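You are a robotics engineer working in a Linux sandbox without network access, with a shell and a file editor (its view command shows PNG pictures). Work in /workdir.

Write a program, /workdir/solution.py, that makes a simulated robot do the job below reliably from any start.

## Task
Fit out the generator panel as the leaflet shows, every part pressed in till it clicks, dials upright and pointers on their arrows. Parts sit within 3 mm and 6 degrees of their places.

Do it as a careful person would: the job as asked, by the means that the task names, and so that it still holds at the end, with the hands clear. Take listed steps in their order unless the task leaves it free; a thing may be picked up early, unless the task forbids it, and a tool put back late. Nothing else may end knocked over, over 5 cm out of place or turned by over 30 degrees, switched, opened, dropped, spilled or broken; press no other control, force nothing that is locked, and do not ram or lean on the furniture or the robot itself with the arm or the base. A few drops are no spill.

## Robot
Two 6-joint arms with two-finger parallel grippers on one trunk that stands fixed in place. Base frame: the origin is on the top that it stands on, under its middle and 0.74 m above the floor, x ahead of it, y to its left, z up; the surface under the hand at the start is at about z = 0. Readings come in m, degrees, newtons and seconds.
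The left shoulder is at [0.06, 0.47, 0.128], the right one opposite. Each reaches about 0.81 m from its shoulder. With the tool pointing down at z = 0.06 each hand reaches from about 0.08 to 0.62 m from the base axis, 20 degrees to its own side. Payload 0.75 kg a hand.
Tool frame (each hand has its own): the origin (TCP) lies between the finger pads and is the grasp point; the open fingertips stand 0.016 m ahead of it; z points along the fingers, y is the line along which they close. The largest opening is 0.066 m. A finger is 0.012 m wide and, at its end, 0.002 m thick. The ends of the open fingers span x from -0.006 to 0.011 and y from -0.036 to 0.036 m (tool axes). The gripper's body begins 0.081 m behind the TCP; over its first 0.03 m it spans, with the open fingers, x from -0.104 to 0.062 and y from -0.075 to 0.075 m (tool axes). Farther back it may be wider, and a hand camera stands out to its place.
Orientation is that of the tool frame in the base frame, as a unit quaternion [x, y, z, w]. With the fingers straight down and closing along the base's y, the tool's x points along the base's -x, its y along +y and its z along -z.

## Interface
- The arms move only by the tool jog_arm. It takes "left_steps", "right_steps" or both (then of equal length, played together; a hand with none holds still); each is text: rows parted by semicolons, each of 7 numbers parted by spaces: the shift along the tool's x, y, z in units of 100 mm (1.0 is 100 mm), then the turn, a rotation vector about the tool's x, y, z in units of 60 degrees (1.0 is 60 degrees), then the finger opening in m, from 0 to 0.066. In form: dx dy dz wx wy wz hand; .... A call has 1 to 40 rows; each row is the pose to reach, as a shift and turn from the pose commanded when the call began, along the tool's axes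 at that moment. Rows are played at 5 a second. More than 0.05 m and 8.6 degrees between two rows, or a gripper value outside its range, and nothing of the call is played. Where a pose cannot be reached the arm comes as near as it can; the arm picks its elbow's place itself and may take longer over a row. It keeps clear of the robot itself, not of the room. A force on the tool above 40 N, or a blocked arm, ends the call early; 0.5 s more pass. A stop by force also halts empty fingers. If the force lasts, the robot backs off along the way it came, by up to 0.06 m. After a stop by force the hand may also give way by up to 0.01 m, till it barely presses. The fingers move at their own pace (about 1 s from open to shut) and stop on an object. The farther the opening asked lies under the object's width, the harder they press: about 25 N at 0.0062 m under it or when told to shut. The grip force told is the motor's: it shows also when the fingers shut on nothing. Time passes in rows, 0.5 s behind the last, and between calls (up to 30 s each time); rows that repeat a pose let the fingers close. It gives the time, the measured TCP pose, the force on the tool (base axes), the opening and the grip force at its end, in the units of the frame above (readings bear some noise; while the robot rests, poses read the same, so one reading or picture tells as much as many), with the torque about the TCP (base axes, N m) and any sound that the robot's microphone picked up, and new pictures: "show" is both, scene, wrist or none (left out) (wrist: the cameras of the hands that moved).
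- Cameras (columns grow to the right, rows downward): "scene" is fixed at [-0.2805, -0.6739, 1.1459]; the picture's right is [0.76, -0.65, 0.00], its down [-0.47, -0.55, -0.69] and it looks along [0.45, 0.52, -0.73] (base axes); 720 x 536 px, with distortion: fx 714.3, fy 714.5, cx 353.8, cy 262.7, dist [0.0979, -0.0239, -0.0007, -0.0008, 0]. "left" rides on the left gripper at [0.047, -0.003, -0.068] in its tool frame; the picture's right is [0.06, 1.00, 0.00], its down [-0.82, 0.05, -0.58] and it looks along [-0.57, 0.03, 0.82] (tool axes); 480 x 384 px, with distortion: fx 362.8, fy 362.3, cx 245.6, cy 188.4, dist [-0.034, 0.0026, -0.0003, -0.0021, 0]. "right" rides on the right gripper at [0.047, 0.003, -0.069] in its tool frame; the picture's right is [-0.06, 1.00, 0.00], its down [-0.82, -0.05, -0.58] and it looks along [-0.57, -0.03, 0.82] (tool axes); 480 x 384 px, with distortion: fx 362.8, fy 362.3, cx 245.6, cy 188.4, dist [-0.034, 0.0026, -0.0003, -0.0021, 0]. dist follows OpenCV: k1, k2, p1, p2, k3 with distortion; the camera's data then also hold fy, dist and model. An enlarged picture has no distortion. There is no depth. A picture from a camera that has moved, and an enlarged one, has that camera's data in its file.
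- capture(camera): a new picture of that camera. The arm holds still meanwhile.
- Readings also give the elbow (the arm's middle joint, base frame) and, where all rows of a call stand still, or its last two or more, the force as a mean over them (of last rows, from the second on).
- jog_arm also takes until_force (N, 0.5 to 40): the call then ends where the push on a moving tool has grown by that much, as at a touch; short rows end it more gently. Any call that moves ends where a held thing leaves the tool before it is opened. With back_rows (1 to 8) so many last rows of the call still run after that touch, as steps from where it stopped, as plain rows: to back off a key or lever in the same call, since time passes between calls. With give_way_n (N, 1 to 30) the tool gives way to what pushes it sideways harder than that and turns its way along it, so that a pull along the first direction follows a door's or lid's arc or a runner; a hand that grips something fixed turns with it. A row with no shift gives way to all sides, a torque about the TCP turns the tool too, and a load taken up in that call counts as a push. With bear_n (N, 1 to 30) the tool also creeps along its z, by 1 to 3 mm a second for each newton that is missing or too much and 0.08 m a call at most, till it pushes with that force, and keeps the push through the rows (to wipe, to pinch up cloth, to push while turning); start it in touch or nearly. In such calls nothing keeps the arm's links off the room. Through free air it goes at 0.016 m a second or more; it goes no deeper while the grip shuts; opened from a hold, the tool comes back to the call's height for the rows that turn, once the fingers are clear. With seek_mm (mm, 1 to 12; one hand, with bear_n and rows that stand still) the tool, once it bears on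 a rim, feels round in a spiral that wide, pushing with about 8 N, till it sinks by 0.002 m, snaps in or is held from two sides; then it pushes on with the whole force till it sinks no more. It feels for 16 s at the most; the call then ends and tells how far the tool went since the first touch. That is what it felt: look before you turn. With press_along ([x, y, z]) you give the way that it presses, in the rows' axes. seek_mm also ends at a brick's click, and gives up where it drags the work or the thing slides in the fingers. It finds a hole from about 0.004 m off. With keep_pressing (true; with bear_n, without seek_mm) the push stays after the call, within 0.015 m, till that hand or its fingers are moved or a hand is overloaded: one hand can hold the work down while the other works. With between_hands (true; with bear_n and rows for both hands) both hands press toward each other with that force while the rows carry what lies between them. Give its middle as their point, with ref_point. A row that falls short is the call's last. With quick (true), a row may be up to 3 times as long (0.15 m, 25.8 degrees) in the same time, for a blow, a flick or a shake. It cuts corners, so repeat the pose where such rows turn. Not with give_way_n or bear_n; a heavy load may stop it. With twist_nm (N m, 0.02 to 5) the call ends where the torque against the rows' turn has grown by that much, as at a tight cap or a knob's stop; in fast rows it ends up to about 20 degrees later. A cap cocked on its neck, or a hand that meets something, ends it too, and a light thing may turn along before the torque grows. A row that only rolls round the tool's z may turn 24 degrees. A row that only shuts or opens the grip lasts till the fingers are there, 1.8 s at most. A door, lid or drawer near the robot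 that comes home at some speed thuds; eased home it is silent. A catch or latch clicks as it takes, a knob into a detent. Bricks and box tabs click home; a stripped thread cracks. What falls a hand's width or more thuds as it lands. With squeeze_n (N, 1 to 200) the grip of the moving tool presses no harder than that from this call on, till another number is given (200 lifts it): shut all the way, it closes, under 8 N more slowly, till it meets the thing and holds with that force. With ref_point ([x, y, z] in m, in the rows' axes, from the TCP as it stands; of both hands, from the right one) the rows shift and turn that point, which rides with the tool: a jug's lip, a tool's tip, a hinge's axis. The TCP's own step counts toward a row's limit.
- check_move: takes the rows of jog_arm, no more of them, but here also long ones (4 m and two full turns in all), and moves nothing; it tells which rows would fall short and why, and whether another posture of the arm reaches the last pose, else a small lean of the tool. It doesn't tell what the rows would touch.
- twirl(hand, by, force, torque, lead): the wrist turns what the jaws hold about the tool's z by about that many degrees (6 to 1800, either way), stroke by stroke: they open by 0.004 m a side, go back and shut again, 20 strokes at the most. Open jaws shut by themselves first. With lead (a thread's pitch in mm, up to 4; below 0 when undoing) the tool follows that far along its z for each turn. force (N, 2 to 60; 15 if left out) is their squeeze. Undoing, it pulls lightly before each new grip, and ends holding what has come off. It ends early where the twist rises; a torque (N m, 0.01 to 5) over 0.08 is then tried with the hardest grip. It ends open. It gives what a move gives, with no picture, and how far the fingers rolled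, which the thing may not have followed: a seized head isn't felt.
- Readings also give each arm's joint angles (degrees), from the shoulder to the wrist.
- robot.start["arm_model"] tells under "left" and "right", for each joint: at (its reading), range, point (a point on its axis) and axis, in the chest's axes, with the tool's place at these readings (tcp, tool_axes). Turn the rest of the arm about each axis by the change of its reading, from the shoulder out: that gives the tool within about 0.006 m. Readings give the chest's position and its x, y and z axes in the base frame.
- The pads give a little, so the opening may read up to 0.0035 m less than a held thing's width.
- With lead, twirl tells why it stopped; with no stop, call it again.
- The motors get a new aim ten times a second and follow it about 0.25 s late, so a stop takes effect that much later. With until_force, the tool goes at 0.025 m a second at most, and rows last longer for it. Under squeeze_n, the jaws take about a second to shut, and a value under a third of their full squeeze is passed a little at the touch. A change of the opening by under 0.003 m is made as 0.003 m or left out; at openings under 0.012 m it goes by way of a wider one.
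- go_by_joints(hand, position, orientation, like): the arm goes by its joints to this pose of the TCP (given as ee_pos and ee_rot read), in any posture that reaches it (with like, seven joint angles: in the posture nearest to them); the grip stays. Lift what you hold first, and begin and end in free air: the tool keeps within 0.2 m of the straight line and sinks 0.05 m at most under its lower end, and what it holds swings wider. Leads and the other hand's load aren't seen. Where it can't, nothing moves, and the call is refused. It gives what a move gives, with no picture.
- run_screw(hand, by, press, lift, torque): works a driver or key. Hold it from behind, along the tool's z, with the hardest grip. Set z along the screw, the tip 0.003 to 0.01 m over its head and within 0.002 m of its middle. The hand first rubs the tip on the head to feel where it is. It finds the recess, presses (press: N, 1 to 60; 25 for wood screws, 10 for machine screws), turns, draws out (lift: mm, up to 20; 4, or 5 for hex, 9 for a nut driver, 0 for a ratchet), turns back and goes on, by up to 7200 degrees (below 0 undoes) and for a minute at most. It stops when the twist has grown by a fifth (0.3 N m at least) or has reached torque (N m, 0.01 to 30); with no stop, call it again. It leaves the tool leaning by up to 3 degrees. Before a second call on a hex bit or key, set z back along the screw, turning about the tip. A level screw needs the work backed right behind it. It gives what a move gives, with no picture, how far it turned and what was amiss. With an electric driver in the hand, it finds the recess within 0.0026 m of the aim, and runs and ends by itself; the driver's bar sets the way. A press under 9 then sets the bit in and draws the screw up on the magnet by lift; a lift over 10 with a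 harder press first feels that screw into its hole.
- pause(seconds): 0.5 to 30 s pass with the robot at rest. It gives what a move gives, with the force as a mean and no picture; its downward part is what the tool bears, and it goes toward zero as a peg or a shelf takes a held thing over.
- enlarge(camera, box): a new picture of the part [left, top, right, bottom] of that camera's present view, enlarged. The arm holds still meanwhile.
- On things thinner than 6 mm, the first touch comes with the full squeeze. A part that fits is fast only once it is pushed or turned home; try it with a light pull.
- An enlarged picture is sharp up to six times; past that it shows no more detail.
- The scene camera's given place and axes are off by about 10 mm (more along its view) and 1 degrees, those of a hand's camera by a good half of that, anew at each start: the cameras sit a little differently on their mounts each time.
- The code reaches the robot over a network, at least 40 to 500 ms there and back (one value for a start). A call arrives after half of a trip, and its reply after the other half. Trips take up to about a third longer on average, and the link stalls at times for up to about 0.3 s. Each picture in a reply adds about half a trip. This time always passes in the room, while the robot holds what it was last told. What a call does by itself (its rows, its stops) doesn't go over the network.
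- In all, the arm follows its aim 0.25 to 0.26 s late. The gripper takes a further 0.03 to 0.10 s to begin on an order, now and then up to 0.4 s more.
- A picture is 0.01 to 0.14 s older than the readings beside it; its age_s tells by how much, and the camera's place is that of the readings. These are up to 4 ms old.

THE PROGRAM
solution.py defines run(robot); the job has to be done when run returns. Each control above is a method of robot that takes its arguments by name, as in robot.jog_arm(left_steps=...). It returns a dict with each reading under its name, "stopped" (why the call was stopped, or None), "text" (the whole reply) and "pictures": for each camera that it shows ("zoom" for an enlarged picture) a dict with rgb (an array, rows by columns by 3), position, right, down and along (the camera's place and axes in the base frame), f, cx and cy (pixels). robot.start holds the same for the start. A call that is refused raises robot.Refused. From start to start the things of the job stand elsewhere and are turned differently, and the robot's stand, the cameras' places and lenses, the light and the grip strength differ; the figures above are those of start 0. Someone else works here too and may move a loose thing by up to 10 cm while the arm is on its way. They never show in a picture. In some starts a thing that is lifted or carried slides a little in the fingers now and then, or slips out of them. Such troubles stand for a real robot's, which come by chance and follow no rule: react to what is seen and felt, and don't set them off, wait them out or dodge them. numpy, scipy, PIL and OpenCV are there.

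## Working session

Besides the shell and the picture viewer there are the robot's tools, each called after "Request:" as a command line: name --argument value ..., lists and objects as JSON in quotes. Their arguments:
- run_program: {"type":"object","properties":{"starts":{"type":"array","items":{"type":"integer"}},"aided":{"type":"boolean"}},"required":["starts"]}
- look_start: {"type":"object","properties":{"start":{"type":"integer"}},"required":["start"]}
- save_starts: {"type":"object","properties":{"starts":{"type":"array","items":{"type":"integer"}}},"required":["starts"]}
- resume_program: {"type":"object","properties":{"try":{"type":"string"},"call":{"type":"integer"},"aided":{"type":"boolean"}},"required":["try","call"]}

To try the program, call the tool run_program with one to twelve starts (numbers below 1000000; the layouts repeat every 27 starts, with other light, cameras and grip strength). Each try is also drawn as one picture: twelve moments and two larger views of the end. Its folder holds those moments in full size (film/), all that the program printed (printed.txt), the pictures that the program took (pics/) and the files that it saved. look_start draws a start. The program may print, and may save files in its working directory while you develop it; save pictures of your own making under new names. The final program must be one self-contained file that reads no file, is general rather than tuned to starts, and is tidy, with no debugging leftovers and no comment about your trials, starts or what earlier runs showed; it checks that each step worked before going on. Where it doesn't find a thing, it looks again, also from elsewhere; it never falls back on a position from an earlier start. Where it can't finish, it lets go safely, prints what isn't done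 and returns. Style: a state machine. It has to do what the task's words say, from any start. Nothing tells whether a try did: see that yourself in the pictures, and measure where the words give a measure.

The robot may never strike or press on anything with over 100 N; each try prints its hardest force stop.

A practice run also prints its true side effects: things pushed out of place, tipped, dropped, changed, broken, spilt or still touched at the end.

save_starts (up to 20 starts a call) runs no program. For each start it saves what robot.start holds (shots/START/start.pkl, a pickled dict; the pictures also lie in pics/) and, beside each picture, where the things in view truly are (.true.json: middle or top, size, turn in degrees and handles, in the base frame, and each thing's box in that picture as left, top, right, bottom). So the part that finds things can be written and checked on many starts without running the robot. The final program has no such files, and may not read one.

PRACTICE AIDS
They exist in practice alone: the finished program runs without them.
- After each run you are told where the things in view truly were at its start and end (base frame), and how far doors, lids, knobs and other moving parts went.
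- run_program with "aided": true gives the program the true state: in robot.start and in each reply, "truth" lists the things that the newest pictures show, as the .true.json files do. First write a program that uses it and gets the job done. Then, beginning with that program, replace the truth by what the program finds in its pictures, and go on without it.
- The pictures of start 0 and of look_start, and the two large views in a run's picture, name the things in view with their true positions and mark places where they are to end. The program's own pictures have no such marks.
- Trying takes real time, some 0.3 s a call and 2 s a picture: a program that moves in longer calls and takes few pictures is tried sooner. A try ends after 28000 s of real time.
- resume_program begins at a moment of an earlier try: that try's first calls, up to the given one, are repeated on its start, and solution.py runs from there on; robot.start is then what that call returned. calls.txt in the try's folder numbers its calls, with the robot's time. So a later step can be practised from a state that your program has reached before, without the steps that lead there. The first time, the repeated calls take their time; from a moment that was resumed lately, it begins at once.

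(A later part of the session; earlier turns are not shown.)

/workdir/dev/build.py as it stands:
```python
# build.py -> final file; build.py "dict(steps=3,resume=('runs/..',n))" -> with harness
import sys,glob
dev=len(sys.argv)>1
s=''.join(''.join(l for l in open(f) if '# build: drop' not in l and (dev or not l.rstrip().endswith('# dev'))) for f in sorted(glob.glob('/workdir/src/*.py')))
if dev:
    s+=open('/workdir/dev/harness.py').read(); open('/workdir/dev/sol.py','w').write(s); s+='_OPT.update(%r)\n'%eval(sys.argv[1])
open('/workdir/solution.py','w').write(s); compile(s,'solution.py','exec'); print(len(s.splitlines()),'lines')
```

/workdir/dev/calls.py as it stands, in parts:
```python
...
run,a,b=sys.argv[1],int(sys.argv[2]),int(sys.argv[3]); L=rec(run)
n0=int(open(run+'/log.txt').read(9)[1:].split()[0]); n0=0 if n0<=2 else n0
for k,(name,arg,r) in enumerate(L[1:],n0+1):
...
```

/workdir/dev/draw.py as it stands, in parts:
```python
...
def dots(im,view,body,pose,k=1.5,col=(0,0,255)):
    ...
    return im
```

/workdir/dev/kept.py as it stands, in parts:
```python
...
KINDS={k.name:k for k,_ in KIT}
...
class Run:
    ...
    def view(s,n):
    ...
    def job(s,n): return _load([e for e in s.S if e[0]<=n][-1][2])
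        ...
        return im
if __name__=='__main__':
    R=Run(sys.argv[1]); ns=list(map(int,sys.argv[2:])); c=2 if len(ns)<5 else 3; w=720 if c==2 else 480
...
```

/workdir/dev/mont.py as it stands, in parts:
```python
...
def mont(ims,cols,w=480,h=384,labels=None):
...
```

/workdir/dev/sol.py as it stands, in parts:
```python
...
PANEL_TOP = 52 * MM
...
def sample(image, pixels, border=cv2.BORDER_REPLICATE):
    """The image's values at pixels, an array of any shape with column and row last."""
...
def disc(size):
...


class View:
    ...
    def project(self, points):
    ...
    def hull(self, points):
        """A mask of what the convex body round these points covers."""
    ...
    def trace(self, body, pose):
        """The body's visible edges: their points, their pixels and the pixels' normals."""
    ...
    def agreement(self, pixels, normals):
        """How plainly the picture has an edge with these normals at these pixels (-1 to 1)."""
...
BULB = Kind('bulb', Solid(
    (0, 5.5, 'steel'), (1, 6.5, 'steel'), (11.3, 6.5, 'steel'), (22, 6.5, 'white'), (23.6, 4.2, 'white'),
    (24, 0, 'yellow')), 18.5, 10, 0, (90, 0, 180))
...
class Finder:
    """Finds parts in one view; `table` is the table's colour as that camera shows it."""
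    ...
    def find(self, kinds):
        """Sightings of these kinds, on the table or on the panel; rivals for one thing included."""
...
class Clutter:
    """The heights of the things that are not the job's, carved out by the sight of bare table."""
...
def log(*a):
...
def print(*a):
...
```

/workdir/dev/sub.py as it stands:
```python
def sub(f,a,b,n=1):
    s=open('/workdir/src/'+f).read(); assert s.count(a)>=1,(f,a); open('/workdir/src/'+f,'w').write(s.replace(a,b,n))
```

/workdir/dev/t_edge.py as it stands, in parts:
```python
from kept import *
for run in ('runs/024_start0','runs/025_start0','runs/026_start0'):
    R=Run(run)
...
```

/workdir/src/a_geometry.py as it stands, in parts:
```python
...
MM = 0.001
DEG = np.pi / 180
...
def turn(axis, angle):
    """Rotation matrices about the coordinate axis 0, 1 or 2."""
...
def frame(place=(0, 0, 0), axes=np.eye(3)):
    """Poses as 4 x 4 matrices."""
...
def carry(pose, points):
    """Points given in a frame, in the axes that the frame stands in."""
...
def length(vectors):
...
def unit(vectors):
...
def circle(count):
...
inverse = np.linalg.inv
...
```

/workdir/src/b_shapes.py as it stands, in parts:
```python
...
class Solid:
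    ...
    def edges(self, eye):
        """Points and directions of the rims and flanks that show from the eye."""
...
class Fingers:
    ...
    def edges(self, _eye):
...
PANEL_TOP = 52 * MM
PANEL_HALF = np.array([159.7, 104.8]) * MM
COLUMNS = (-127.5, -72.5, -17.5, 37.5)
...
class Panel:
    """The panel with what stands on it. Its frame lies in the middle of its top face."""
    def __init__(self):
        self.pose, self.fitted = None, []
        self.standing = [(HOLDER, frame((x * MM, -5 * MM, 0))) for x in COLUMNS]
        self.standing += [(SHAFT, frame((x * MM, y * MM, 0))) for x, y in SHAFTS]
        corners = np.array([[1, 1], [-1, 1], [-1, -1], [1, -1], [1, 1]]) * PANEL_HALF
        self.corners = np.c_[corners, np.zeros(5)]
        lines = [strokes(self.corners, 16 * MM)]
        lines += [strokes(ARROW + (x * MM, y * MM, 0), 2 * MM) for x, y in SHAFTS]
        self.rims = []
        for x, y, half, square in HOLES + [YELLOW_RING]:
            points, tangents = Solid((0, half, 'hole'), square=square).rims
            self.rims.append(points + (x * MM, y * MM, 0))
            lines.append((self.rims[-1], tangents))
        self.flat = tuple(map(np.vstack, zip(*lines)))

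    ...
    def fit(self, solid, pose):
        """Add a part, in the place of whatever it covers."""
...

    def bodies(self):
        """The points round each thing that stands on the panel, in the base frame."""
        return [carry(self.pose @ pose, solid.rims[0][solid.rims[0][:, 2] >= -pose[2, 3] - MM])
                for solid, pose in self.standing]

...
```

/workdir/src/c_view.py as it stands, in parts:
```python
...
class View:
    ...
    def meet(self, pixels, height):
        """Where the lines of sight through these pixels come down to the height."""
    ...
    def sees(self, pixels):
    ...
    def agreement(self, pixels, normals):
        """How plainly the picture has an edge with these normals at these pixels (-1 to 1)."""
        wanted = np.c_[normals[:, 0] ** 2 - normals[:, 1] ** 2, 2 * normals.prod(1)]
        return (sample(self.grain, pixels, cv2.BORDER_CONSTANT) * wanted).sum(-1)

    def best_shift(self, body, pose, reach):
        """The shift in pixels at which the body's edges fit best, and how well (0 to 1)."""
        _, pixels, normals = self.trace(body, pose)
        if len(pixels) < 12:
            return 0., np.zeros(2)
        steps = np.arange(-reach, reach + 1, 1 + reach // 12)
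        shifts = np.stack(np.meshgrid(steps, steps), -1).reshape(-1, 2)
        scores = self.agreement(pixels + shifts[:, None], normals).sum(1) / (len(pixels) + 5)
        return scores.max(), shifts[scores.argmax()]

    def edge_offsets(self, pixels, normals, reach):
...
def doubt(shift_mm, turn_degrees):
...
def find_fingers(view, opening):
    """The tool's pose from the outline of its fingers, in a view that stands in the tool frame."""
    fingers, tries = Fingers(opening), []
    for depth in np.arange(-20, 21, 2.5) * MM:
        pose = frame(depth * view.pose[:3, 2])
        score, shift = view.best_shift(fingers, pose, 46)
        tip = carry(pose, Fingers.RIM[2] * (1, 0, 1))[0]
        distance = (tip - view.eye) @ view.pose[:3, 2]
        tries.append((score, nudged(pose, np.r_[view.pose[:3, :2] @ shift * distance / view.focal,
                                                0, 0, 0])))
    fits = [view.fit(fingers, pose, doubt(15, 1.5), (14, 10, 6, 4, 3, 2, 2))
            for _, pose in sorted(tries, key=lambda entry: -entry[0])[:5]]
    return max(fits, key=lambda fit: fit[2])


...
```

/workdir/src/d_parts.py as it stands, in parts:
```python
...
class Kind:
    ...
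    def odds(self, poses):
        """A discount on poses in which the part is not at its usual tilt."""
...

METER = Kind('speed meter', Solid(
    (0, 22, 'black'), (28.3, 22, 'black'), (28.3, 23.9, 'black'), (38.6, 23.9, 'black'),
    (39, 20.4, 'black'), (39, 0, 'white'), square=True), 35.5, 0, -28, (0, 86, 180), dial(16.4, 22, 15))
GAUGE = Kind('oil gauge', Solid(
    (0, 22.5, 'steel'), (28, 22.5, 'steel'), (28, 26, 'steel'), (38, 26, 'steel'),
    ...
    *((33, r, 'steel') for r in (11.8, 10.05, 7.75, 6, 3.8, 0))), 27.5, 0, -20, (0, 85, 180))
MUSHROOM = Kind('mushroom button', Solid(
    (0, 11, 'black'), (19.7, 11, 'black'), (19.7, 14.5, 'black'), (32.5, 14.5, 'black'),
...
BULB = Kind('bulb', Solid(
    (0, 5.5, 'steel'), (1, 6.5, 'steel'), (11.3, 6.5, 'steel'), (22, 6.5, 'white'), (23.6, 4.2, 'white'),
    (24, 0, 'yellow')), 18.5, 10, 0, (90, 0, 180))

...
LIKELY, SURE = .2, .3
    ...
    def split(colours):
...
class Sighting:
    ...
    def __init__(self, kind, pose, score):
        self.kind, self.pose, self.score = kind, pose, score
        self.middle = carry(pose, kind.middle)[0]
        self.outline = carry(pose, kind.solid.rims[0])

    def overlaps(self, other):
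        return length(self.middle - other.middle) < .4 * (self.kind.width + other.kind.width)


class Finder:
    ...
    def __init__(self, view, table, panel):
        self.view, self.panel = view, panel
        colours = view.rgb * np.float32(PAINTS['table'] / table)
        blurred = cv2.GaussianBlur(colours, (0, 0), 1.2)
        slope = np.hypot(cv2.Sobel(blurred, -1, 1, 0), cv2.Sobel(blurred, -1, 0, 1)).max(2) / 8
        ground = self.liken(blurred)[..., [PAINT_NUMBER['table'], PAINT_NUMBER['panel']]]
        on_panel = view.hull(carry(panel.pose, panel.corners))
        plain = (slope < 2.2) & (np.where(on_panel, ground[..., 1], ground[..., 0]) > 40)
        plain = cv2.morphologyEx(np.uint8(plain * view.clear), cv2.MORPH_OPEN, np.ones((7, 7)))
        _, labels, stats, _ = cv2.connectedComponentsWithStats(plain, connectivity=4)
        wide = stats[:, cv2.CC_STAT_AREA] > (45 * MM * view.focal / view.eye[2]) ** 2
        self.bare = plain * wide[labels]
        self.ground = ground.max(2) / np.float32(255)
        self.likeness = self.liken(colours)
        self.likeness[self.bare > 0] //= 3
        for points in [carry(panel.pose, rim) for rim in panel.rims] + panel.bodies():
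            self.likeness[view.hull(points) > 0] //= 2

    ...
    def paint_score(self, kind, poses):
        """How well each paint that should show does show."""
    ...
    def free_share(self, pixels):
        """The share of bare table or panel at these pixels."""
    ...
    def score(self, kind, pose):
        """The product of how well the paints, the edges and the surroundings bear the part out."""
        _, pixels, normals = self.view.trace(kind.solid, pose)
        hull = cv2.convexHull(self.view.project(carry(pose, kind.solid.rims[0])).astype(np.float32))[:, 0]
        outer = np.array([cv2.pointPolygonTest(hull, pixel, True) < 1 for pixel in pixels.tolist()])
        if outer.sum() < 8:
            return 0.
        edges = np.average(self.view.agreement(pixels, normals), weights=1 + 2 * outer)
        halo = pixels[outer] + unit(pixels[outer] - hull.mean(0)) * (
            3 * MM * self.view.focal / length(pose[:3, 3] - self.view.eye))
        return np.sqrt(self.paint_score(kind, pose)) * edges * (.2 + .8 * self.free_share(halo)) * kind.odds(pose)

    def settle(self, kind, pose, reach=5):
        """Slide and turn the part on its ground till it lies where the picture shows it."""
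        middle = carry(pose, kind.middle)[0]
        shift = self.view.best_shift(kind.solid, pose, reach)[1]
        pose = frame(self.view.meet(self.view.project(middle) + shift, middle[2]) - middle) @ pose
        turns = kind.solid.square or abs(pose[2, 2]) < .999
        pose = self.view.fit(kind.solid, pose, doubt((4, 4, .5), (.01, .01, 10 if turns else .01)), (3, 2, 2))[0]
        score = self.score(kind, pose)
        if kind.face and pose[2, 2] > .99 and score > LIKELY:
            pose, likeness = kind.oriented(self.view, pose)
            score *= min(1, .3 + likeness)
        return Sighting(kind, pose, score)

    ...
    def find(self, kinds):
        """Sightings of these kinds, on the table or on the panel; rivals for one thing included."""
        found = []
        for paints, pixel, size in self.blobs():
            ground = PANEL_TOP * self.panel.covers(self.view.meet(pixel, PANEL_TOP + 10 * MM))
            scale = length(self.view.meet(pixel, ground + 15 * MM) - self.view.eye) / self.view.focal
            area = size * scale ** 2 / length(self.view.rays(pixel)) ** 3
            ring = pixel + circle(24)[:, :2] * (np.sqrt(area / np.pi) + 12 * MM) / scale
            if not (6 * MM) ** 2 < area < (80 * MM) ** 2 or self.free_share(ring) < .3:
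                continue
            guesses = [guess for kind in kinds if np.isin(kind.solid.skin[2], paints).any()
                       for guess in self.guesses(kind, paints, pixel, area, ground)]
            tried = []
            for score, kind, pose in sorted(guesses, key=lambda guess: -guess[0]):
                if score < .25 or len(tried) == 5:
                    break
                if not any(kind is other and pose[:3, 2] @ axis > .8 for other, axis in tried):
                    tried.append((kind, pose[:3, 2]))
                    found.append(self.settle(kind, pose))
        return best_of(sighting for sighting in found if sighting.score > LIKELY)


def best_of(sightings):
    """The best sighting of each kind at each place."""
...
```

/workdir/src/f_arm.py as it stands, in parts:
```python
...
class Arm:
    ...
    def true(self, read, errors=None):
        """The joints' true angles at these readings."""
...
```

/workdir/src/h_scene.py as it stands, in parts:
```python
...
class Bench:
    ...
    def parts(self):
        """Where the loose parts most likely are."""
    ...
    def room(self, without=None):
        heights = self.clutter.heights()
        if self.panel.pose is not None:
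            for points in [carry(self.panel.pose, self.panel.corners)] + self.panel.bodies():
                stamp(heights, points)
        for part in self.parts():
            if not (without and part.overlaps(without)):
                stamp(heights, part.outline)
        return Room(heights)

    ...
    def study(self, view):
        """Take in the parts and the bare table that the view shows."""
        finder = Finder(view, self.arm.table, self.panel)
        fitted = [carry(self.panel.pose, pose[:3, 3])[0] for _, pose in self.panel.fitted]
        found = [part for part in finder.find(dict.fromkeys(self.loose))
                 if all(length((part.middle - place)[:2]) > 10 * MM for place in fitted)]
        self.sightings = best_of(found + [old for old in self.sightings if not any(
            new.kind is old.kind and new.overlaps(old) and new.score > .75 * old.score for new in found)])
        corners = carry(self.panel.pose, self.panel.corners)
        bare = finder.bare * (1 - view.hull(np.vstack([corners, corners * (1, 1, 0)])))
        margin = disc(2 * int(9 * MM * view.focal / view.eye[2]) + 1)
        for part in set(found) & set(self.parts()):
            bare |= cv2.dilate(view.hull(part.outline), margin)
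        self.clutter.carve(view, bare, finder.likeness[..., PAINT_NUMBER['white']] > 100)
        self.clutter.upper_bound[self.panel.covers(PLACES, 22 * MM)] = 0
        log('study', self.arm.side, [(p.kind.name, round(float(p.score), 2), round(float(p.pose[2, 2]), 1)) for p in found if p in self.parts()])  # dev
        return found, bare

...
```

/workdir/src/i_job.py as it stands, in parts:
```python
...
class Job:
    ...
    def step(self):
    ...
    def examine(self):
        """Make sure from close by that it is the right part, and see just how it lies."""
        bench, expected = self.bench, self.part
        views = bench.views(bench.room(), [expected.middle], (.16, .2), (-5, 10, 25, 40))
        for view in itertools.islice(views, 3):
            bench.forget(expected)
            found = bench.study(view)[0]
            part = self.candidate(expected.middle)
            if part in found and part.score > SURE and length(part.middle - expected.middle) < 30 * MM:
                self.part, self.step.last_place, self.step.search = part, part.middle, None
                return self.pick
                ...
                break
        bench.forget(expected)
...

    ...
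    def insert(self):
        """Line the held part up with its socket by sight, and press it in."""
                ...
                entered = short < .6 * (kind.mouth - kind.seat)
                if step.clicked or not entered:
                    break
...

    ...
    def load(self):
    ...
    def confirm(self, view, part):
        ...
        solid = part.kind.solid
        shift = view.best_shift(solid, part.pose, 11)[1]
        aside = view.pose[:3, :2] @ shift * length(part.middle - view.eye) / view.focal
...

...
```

```bash
cd /workdir && cat > dev/t_b.py <<'E'
from kept import *
R=Run('runs/026_start0'); ims=[]
for n in (235,256,258,320,340,342,344,280):
    v=R.view(n); F=Finder(v,v.table,R.job(n).bench.panel)
    import sol; sol.LIKELY=.05
    s=F.find([BULB])[0]; _,px,nr=v.trace(BULB.solid,s.pose); a=v.agreement(px,nr); c=v.project(s.middle).astype(int)-40
    im=cv2.resize(np.uint8(v.rgb[c[1]:c[1]+80,c[0]:c[0]+80,::-1]),None,fx=4.5,fy=4.5,interpolation=cv2.INTER_CUBIC)
    for p,k in zip(px,a): cv2.circle(im,tuple(((p-c+.5)*4.5).astype(int)),2,(0,255,0) if k>.4 else (0,255,255) if k>.1 else (0,0,255),-1)
    ims.append(im); print(n,'%.2f'%s.score)
cv2.imwrite('v/m.jpg',mont(ims,4,360,360))
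E
python3 dev/t_b.py
```

```text
235 0.37
256 0.21
258 0.39
320 0.36
340 0.29
342 0.14
344 0.32
280 0.36
```

View /workdir/v/m.jpg

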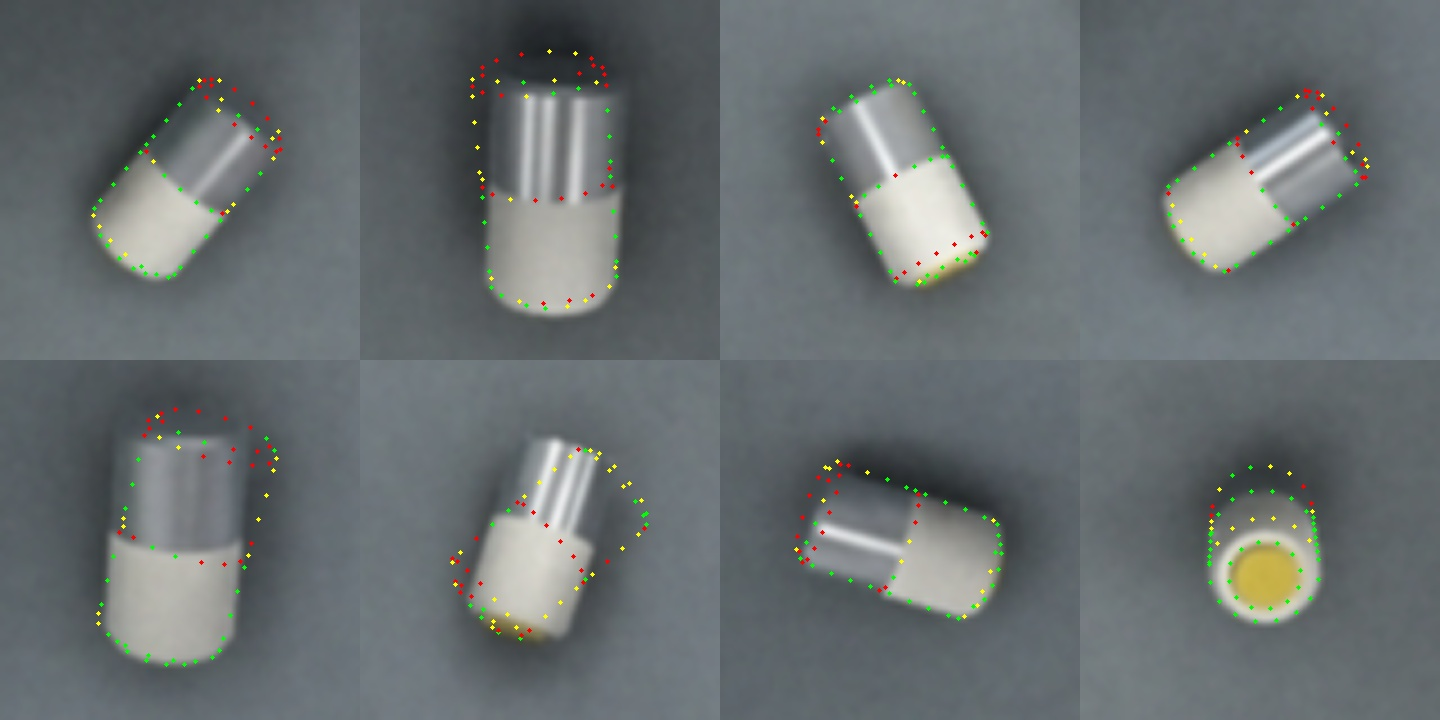

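```bash
cd /workdir && python3 - <<'E'
import sys; sys.path.insert(0,'dev')
from sub import sub
sub('c_view.py','''        wanted = np.c_[normals[:, 0] ** 2 - normals[:, 1] ** 2, 2 * normals.prod(1)]
''','''        wanted = np.stack([normals[..., 0] ** 2 - normals[..., 1] ** 2, 2 * normals.prod(-1)], -1)
''')
sub('c_view.py','''    def best_shift(self, body, pose, reach):
        """The shift in pixels at which the body's edges fit best, and how well (0 to 1)."""
        _, pixels, normals = self.trace(body, pose)
        if len(pixels) < 12:
            return 0., np.zeros(2)
        steps = np.arange(-reach, reach + 1, 1 + reach // 12)
        shifts = np.stack(np.meshgrid(steps, steps), -1).reshape(-1, 2)
        scores = self.agreement(pixels + shifts[:, None], normals).sum(1) / (len(pixels) + 5)
        return scores.max(), shifts[scores.argmax()]
''','''    def best_shift(self, body, poses, reach):
        """Of these like poses and the shifts in pixels, those at which the body's edges fit best.

        Gives how well they fit (0 to 1), the pose and the shift.
        """
        points, tangents = body.edges(carry(inverse(poses[len(poses) // 2]), self.eye)[0])
        pixels = self.project(carry(poses, points))
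        along = unit(self.project(carry(poses, points + .1 * MM * tangents)) - pixels)
        seen = self.sees(pixels)
        normals = along[..., ::-1] * (1, -1) * seen[..., None]
        steps = np.arange(-reach, reach + 1, 1 + reach // 12)
        shifts = np.stack(np.meshgrid(steps, steps), -1).reshape(-1, 2)
        scores = self.agreement(pixels + shifts[:, None, None], normals).sum(2) / (seen.sum(1) + 5)
        shift, pose = np.unravel_index(scores.argmax(), scores.shape)
        return scores.max(), poses[pose], shifts[shift]
''')
sub('c_view.py','''        pose = frame(depth * view.pose[:3, 2])
        score, shift = view.best_shift(fingers, pose, 46)''','''        score, pose, shift = view.best_shift(fingers, frame(depth * view.pose[None, :3, 2]), 46)''')
sub('d_parts.py','''        middle = carry(pose, kind.middle)[0]
        shift = self.view.best_shift(kind.solid, pose, reach)[1]
        pose = frame(self.view.meet(self.view.project(middle) + shift, middle[2]) - middle) @ pose
        turns = kind.solid.square or abs(pose[2, 2]) < .999
        pose = self.view.fit(kind.solid, pose, doubt((4, 4, .5), (.01, .01, 10 if turns else .01)), (3, 2, 2))[0]
''','''        turns = kind.solid.square or abs(pose[2, 2]) < .999
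        pivot = carry(pose, kind.pinch)[0]
        swung = frame(pivot, turn(2, np.arange(-30, 31, 5) * DEG if turns else [0])) @ frame(-pivot) @ pose
        _, pose, shift = self.view.best_shift(kind.solid, swung, reach)
        pose = frame(self.view.meet(self.view.project(pivot) + shift, pivot[2]) - pivot) @ pose
        pose = self.view.fit(kind.solid, pose, doubt((4, 4, .5), (.01, .01, 4 if turns else .01)), (2, 2, 2))[0]
''')
sub('i_job.py','''shift = view.best_shift(solid, part.pose, 11)[1]''','''shift = view.best_shift(solid, part.pose[None], 11)[2]''')
sub('d_parts.py','''    (0, 5.5, 'steel'), (1, 6.5, 'steel'), (11.3, 6.5, 'steel'), (22, 6.5, 'white'), (23.6, 4.2, 'white'),
    (24, 0, 'yellow'))''','''    (0, 6.3, 'steel'), (11.3, 6.4, 'steel'), (22.3, 6.5, 'white'), (23.8, 4.3, 'white'),
    (24, 0, 'yellow'))''')
sub('b_shapes.py','PANEL_HALF = np.array([159.7, 104.8]) * MM','PANEL_HALF = np.array([158.9, 103.3]) * MM')
sub('b_shapes.py','''        self.corners = np.c_[corners, np.zeros(5)]''','''        self.corners = np.c_[corners + (0, 1.3 * MM), np.zeros(5)]''')
E
python3 dev/build.py "dict()" && python3 dev/t_b.py && cat dev/sfit.py | head -50
```

```text
1955 lines
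235 0.42
256 0.21
258 0.39
320 0.39
340 0.42
342 0.19
344 0.36
280 0.35
import sys; sys.path[:0]=['src','dev']
from f_arm import *
from io_ import *; from draw import *; from mont import mont
np.set_printoptions(suppress=True,precision=2,linewidth=170)
O=pickle.load(open('runs/020_start0/side.pkl','rb'))+pickle.load(open('runs/021_start0/side.pkl','rb'))
O=[o for i,o in enumerate(O) if i-11 not in (8,9,16)]
M=dict(
 meter=([22,28,24,38,23,20.5],lambda a,z,b,y,c,f:[(0,a),(z,a),(z,b),(y,b),(39,c),(39,f),(39,0)]),
 gauge=([22.5,28,26,37,24.5,22.5],lambda a,z,b,y,c,f:[(0,a),(z,a),(z,b),(y,b),(39,c),(39,f),(39,0)]),
 buzzer=([11,20,15,31.5,11.9,10.1,7.9,6.1],lambda a,z,b,y,c,d,e,f:[(0,a),(z,a),(z,b),(y,b),(33,c),(33,d),(33,e),(33,f),(33,0)]),
 mush=([11,20,15,27,13,34,20,42,46.3],lambda a,z,b,y,c,x,d,w,v:[(0,a),(z,a),(z,b),(y,b),(y,c),(x,c),(x,d),(w,d),(v,11),(48,0)]),
 knob=([14.5,2,12.5,16.7,11.2,18],lambda a,z,b,y,c,h:[(0,a),(z,a),(z,b),(y,b),(h,c),(h,0)]),
 lens=([14,19,14,26,12.5],lambda a,z,b,y,c:[(0,a),(z,b),(y,c),(29,0)]),
 bulb=([6.5,11.5,22,5.2,23.5,4],lambda a,z,y,c,h,d:[(0,a),(z,a),(y,a),(h,c),(h,d),(h,0)]),
 button=([11,20,15,24.5,14,32.5],lambda a,z,b,y,c,h:[(0,a),(z,a),(z,b),(y,b),(y,c),(h,c),(h,0)]))
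ims=[]
for name in sys.argv[1:]:
    th,f=M[name]; th=np.array(th,float); mk=lambda t:Solid(*[(*r,0) for r in f(*t)],square=name=='meter'); V=[]
    ly=name in('bulb','button')
    for o in O:
        if o[0]!=name: continue
        v=View(o[5],o[4]); s=mk(th); c=o[2]
        if ly: tilt,r=(90,6.5) if name=='bulb' else (83,13); Ps=[frame((*c[:2],r*MM-.002),turn(2,a*DEG)@turn(1,tilt*DEG))@frame((0,0,-s.height/2)) for a in range(0,360,8)]
        else: Ps=[frame((*c[:2],-.002),turn(2,(-36.5 if name=='meter' else 0)*DEG))]
        sm=View(dict(rgb=cv2.resize(o[5]['rgb'],None,fx=.25,fy=.25,interpolation=cv2.INTER_AREA),f=o[5]['f']/4,cx=(o[5]['cx']+.5)/4-.5,cy=(o[5]['cy']+.5)/4-.5),o[4])
        sc,sh,P=max(((*sm.best_shift(s,P,23),P) for P in Ps),key=lambda e:e[0]); cc=carry(P,np.array([0,0,s.height/2]))[0]; d=(cc-v.eye)@v.pose[:3,2]
        P=frame(v.pose[:3,:2]@sh*d/sm.focal)@P
        P=frame(unit(cc-v.eye)*((cc[2]-carry(P,np.array([0,0,s.height/2]))[0][2])/unit(cc-v.eye)[2]))@P
        V.append([v,P,P.copy()])
    db=doubt((5,5,.6),(.3,.3,8 if ly else 1)); th0=th.copy()
    for reach in (12,8,6,5,4,4,3,3):
        s=mk(th); H=np.eye(len(th))/1.**2; g=(th0-th)/1.**2
        for e in V:
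            v=e[0]; e[1],I,sh=v.fit(s,e[1],db,(reach,),prior=e[2]); P=e[1]; eye=carry(inverse(P),v.eye)[0]
            pts,px,nn=v.trace(s,P); off,found=v.edge_offsets(px,nn,reach); pull=np.stack([((v.project(pts+k)-px)*nn).sum(1) for k in np.eye(3)*1e-5],1)/1e-5
            J=[]
            for j in range(len(th)):
                t=th.copy(); t[j]+=1e-3; p2=v.trace(mk(t),P)[0]; J.append((pull*(p2-pts)).sum(1)/1e-3 if p2.shape==pts.shape and abs(p2-pts).max()<1e-4 else 0*off)
            J=np.array(J).T; C=np.c_[pull,np.cross(pts-P[:3,3],pull)]; w=found/(1+(off/(reach/3))**2)**2; B=np.diag(1/db**2); Ci=inverse((C.T*w)@C+B); X=(C.T*w)@J
            H+=(J.T*w)@J-X.T@Ci@X; g+=J.T@(w*off)-X.T@Ci@(C.T@(w*off)+B@change_to(e[2],P))
        th+=np.linalg.solve(H,g)
    print(name,th,'z',np.array([e[1][2,3] for e in V])/MM)
    for e in V[:4]: ims.append(dots(img(e[0],1,.6),e[0],mk(th),e[1],1,(0,255,0)))
cv2.imwrite('v/m.jpg',mont(ims,6,330,264),[1,92])
```

View /workdir/v/m.jpg

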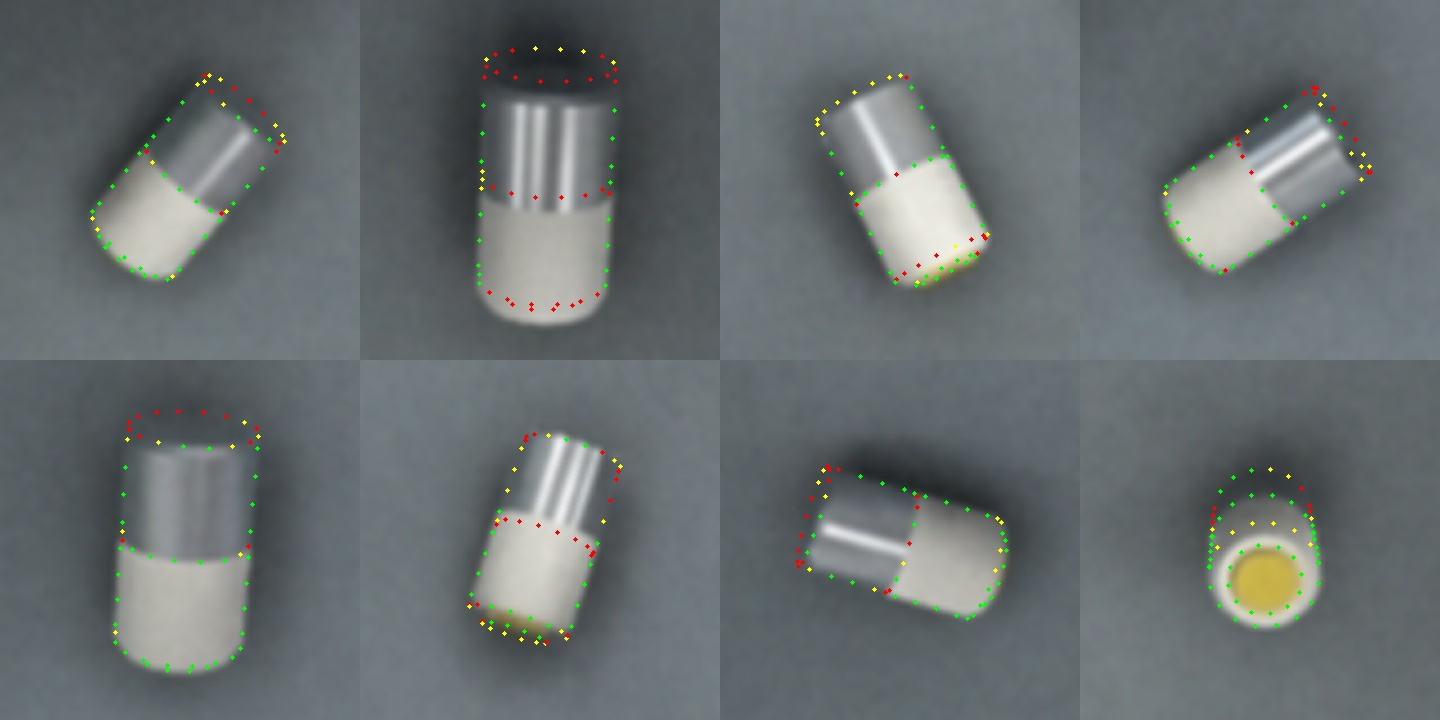

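```bash
cd /workdir && python3 - <<'E'
import sys; sys.path.insert(0,'dev')
from sub import sub
sub('d_parts.py','''(0, 6.3, 'steel'), (11.3, 6.4, 'steel')''','''(0, 5.5, 'steel'), (1, 6.3, 'steel'), (11.5, 6.4, 'steel')''')
sub('d_parts.py','''    def settle(self, kind, pose, reach=5):''','''    def settle(self, kind, pose):''')
sub('d_parts.py','''        _, pose, shift = self.view.best_shift(kind.solid, swung, reach)''','''        reach = int(np.clip(4.5 * MM * self.view.focal / length(pivot - self.view.eye), 4, 11))
        _, pose, shift = self.view.best_shift(kind.solid, swung, reach)''')
E
python3 dev/build.py "dict()" && python3 dev/t_b.py; cat dev/t_det.py
```

```text
1956 lines
235 0.39
256 0.36
258 0.39
320 0.38
340 0.42
342 0.26
344 0.34
280 0.35
from sur import *
import time
import d_parts; d_parts.LIKELY=.1
for st in [int(a) for a in sys.argv[1:]] or RUNS:
    P,V=load(st); T=tables(st,P,V); tr=truth(st); A=[]; t0=time.time(); ims=[]; per={}
    for n,(v,t) in enumerate(zip(V,T)):
        F=Finder(v,t,P); f=F.find(KINDS.values()); A+=f; im=img(v,1); im[(F.bare>0)]=im[(F.bare>0)]*(.8,1,.8)
        for s in f:
            s.view=n
            if s.score>.2: dots(im,v,s.kind.solid,s.pose,1); cv2.putText(im,'%s %.2f'%(s.kind.name[:9],s.score),tuple(v.project(s.middle).astype(int)+(8,12*sum(o.overlaps(s) for o in f if o.score>s.score))),0,.42,(0,255,255),1)
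        ims.append(im)
        for i,(k,c,_,_) in enumerate(tr):
            if v.sees(v.project(c+circle(8)*k.solid.radius)).all(): per.setdefault(i,[]).append(max([s.score for s in f if s.kind is k and length(s.middle-c)<.012]+[0]))
    print('start',st,'%.2f s a view'%((time.time()-t0)/len(V)),T[0].round(),T[-1].round()); B=best_of(A); used=[]
    for i,(k,c,yaw,tilt) in enumerate(tr):
        m=[s for s in B if s.kind is k and length(s.middle-c)<.012]; riv=[s for s in B if s.kind is not k and length(s.middle-c)<.012]; used+=m+riv
        print('  %-15s'%k.name,'%.2f %3.0f %.1fmm'%(m[0].score,np.arccos(m[0].pose[2,2].clip(-1,1))/DEG,length((m[0].middle-c)[:2])/MM) if m else 'MISSED',' '.join('%.0f'%(x*100) for x in per.get(i,[])),'| rival %s %.2f'%(riv[0].kind.name,riv[0].score) if riv else '')
    print('  other:',[(s.kind.name,round(float(s.score),2),int(np.arccos(s.pose[2,2].clip(-1,1))/DEG),(s.middle/MM).astype(int).tolist()) for s in B if s not in used and s.score>.2][:12])
    cv2.imwrite(f'v/det{st}.jpg',mont(ims[:20],5,400,320))
```

```bash
cd /workdir && python3 - <<'E'
import sys; sys.path.insert(0,'dev')
from sub import sub
sub('d_parts.py','''        return length(self.middle - other.middle) < .4 * (self.kind.width + other.kind.width)''','''        return length(self.middle - other.middle) < .46 * (self.kind.width + other.kind.width)''')
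sub('d_parts.py','''        on_panel = view.hull(carry(panel.pose, panel.corners))
''','''        on_panel = view.hull(carry(panel.pose, panel.corners))
        ground[..., 1] *= cv2.dilate(view.hull(panel.box()), disc(9))
''')
sub('b_shapes.py','''    def bodies(self):''','''    def box(self):
        """The corners of the panel's top and foot, in the base frame."""
        corners = carry(self.pose, self.corners)
        return np.vstack([corners, corners * (1, 1, 0)])

    def bodies(self):''')
sub('d_parts.py','''        return best_of(sighting for sighting in found if sighting.score > LIKELY)
''','''        found = best_of(sighting for sighting in found if sighting.score > LIKELY)
        return [part for rank, part in enumerate(found) if not any(
            self.hidden(part, better.outline) and not better.overlaps(part) for better in found[:rank])]

    def hidden(self, part, points):
        """Whether the part's middle shows within the convex body round the points."""
        return sample(self.view.hull(points), self.view.project(part.middle)) > 0

    def doubt_of(self, part):
        """The factor by which to lower the score of an earlier sighting that was not repeated."""
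        pixels = self.view.project(part.outline)
        if sample(self.bare, pixels, cv2.BORDER_CONSTANT).mean() > .8:
            return 0
        in_view = self.view.sees(pixels).all() and unit(self.view.eye - part.middle)[2] > .8
        return .8 if in_view and not self.hidden(part, self.panel.box()) else 1
''')
sub('h_scene.py','''        self.sightings = best_of(found + [old for old in self.sightings if not any(
            new.kind is old.kind and new.overlaps(old) and new.score > .75 * old.score for new in found)])
        corners = carry(self.panel.pose, self.panel.corners)
        bare = finder.bare * (1 - view.hull(np.vstack([corners, corners * (1, 1, 0)])))
''','''        for old in self.sightings:
            again = max((new.score for new in found if new.kind is old.kind and new.overlaps(old)), default=0)
            old.score *= 0 if again > .75 * old.score else 1 if again else finder.doubt_of(old)
        self.sightings = best_of(found + [old for old in self.sightings if old.score > LIKELY])
        bare = finder.bare * (1 - view.hull(self.panel.box()))
''')
sub('h_scene.py','''        for part in self.parts():
            if not (without''','''        for part in self.sightings:
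            if not (without''')
sub('i_job.py','''                if step.clicked or not entered:''','''                if step.clicked or not entered or short < -MM:''')
sub('i_job.py','''part in found and part.score > SURE and length''','''part in found and part.score > SURE and length''')
E
python3 dev/build.py "dict(until=3300)" && cat > dev/t_sur.py <<'E'
# replay the survey's study calls offline and compare with the truth
from kept import *; import json,time,sol
sol.log=lambda *a:None
def kind_of(name):
    w=name.split(); return KINDS[{'meter':'speed meter','gauge':'oil gauge','buzzer':'buzzer','bulb':'bulb'}.get(w[-1]) or ('mushroom button' if 'mush' in name else w[0]+' '+w[-1])]
def truth(st): return [(kind_of(t['name']),np.array(t['centre'])) for t in json.load(open(f'/workdir/shots/{st%27}/pics/000_scene.true.json'))['things'][1:]]
def replay(run):
    R=Run(run); n1=R.S[1][0]; job=R.job(n1); b=job.bench; b.sightings=[]; b.clutter=Clutter(); b.panel.__dict__.update({**Panel().__dict__,'pose':b.panel.pose})
    ns=[int(l[1:].split()[0]) for l in open(run+'/log.txt') if ' study ' in l]; t0=time.time(); ns=[n for n in ns if n<=n1]
    for n in ns:
        v=R.view(n); b.arm=b.arms[v.side]; b.study(v)
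    P=b.parts(); tr=truth(int(run.split('start')[1]))
    print(run,'%.1fs/view'%((time.time()-t0)/len(ns)),'missed',[(k.name,c) for k,c in tr if not any(p.kind is k and length(p.middle-c)<.015 for p in P)],
      'other',[(p.kind.name,round(float(p.score),2),(p.middle/MM).astype(int).tolist()) for p in b.sightings if not any(length(p.middle-c)<.015 for k,c in tr)])
    return job
if __name__=='__main__':
    for run in sys.argv[1:]: replay(run)
E
python3 dev/t_sur.py runs/024_start0
```

```text
1977 lines
runs/024_start0 1.0s/view missed [('bulb', array([0.45, 0.18, 0.01]))] other [('black knob', 0.56, [339, 378, 9]), ('grey knob', 0.42, [619, -168, 8]), ('yellow button', 0.39, [402, 502, 13]), ('bulb', 0.37, [635, -46, 6]), ('white lens', 0.32, [431, -116, 14]), ('buzzer', 0.25, [442, -226, 14]), ('mushroom button', 0.25, [185, -138, 23]), ('green button', 0.25, [416, 261, 14]), ('bulb', 0.23, [501, -206, 6]), ('buzzer', 0.23, [345, 380, 16]), ('buzzer', 0.23, [359, 128, 68]), ('red lens', 0.22, [254, -154, 14]), ('buzzer', 0.21, [609, -168, 16]), ('bulb', 0.21, [401, -355, 6]), ('buzzer', 0.21, [312, 129, 68]), ('bulb', 0.21, [408, -454, 6])]
```

```bash
cd /workdir && cat > dev/t_b.py <<'E'
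from kept import *
import sol
R=Run('runs/024_start0'); ims=[]; job=R.job(97)
for tgt in ([.453,.178,.007],[.635,-.046,.006],[.431,-.116,.014],[.416,.261,.014]):
  k=0
  for n in R.V:
    if n<35: continue
    v=R.view(n); c=v.project(np.array(tgt))
    if not v.sees(c) or k>=4: continue
    F=Finder(v,v.table,job.bench.panel); sol.LIKELY=.1
    f=[s for s in F.find(KINDS.values()) if length(s.middle-tgt)<.015]
    if not f and tgt[1]!=.178: continue
    im=img(v,3,1)
    for s in f[:1]: dots(im,v,s.kind.solid,s.pose,3)
    im=cv2.getRectSubPix(im,(300,300),tuple(c*3)); cv2.putText(im,'%d '%n+' '.join('%s %.2f'%(s.kind.name,s.score) for s in f[:1]),(3,15),0,.5,(0,255,255),1); ims.append(im); k+=1
cv2.imwrite('v/m.jpg',mont(ims,5,280,280))
E
python3 dev/t_b.py
```

```text
(no output)
```

View /workdir/v/m.jpg

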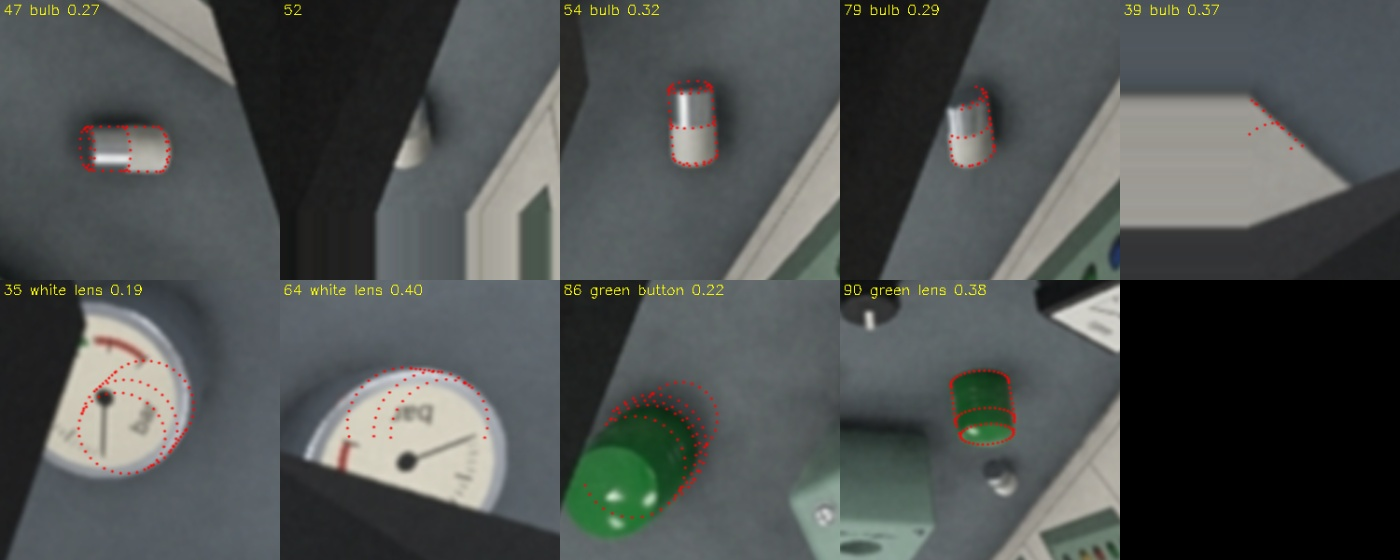

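```bash
cd /workdir && python3 - <<'E'
import sys; sys.path.insert(0,'dev')
from sub import sub
sub('d_parts.py','''        return np.sqrt(self.paint_score(kind, pose)) * edges * (.2 + .8 * self.free_share(halo)) * kind.odds(pose)''','''        in_view = min(1, self.view.sees(hull).mean() + .15)
        return (np.sqrt(self.paint_score(kind, pose)) * edges * (.2 + .8 * self.free_share(halo))
                * in_view * kind.odds(pose))''')
sub('d_parts.py','''    def overlaps(self, other):
        return length(self.middle - other.middle) < .46 * (self.kind.width + other.kind.width)''','''    def overlaps(self, other, margin=0.):
        return length(self.middle - other.middle) < .46 * (self.kind.width + other.kind.width) + margin''')
sub('h_scene.py','''        for part in self.sightings:
            if not (without''','''        parts = self.parts()
        strays = [stray for stray in self.sightings if not any(stray.overlaps(part, 15 * MM) for part in parts)]
        for part in parts + strays:
            if not (without''')
E
python3 dev/build.py "dict(until=3300)" && python3 dev/t_sur.py runs/024_start0
```

```text
1981 lines
runs/024_start0 1.0s/view missed [] other [('black knob', 0.56, [339, 378, 9]), ('yellow button', 0.39, [402, 502, 13]), ('grey knob', 0.37, [619, -168, 8]), ('green button', 0.25, [416, 261, 14]), ('white lens', 0.25, [431, -116, 14]), ('buzzer', 0.23, [606, -170, 16]), ('bulb', 0.23, [501, -206, 6]), ('buzzer', 0.23, [345, 380, 16]), ('buzzer', 0.23, [359, 128, 68]), ('red lens', 0.22, [254, -154, 14]), ('bulb', 0.21, [408, -358, 6]), ('mushroom button', 0.21, [185, -138, 23]), ('buzzer', 0.21, [312, 129, 68]), ('bulb', 0.21, [408, -454, 6])]
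```

```bash
cd /workdir && python3 - <<'E'
import sys; sys.path.insert(0,'dev')
from sub import sub
sub('h_scene.py','''                 if all(length((part.middle - place)[:2]) > 10 * MM for place in fitted)]''','''                 if all(length((part.middle - place)[:2]) > 10 * MM for place in fitted)
                 and (part.score > SURE or part.middle[2] < PANEL_TOP)]''')
E
python3 dev/build.py "dict(until=3000)"; free -m | head -2
```

```text
1982 lines
               total        used        free      shared  buff/cache   available
Mem:            3987         362        3527          13         317        3624
```

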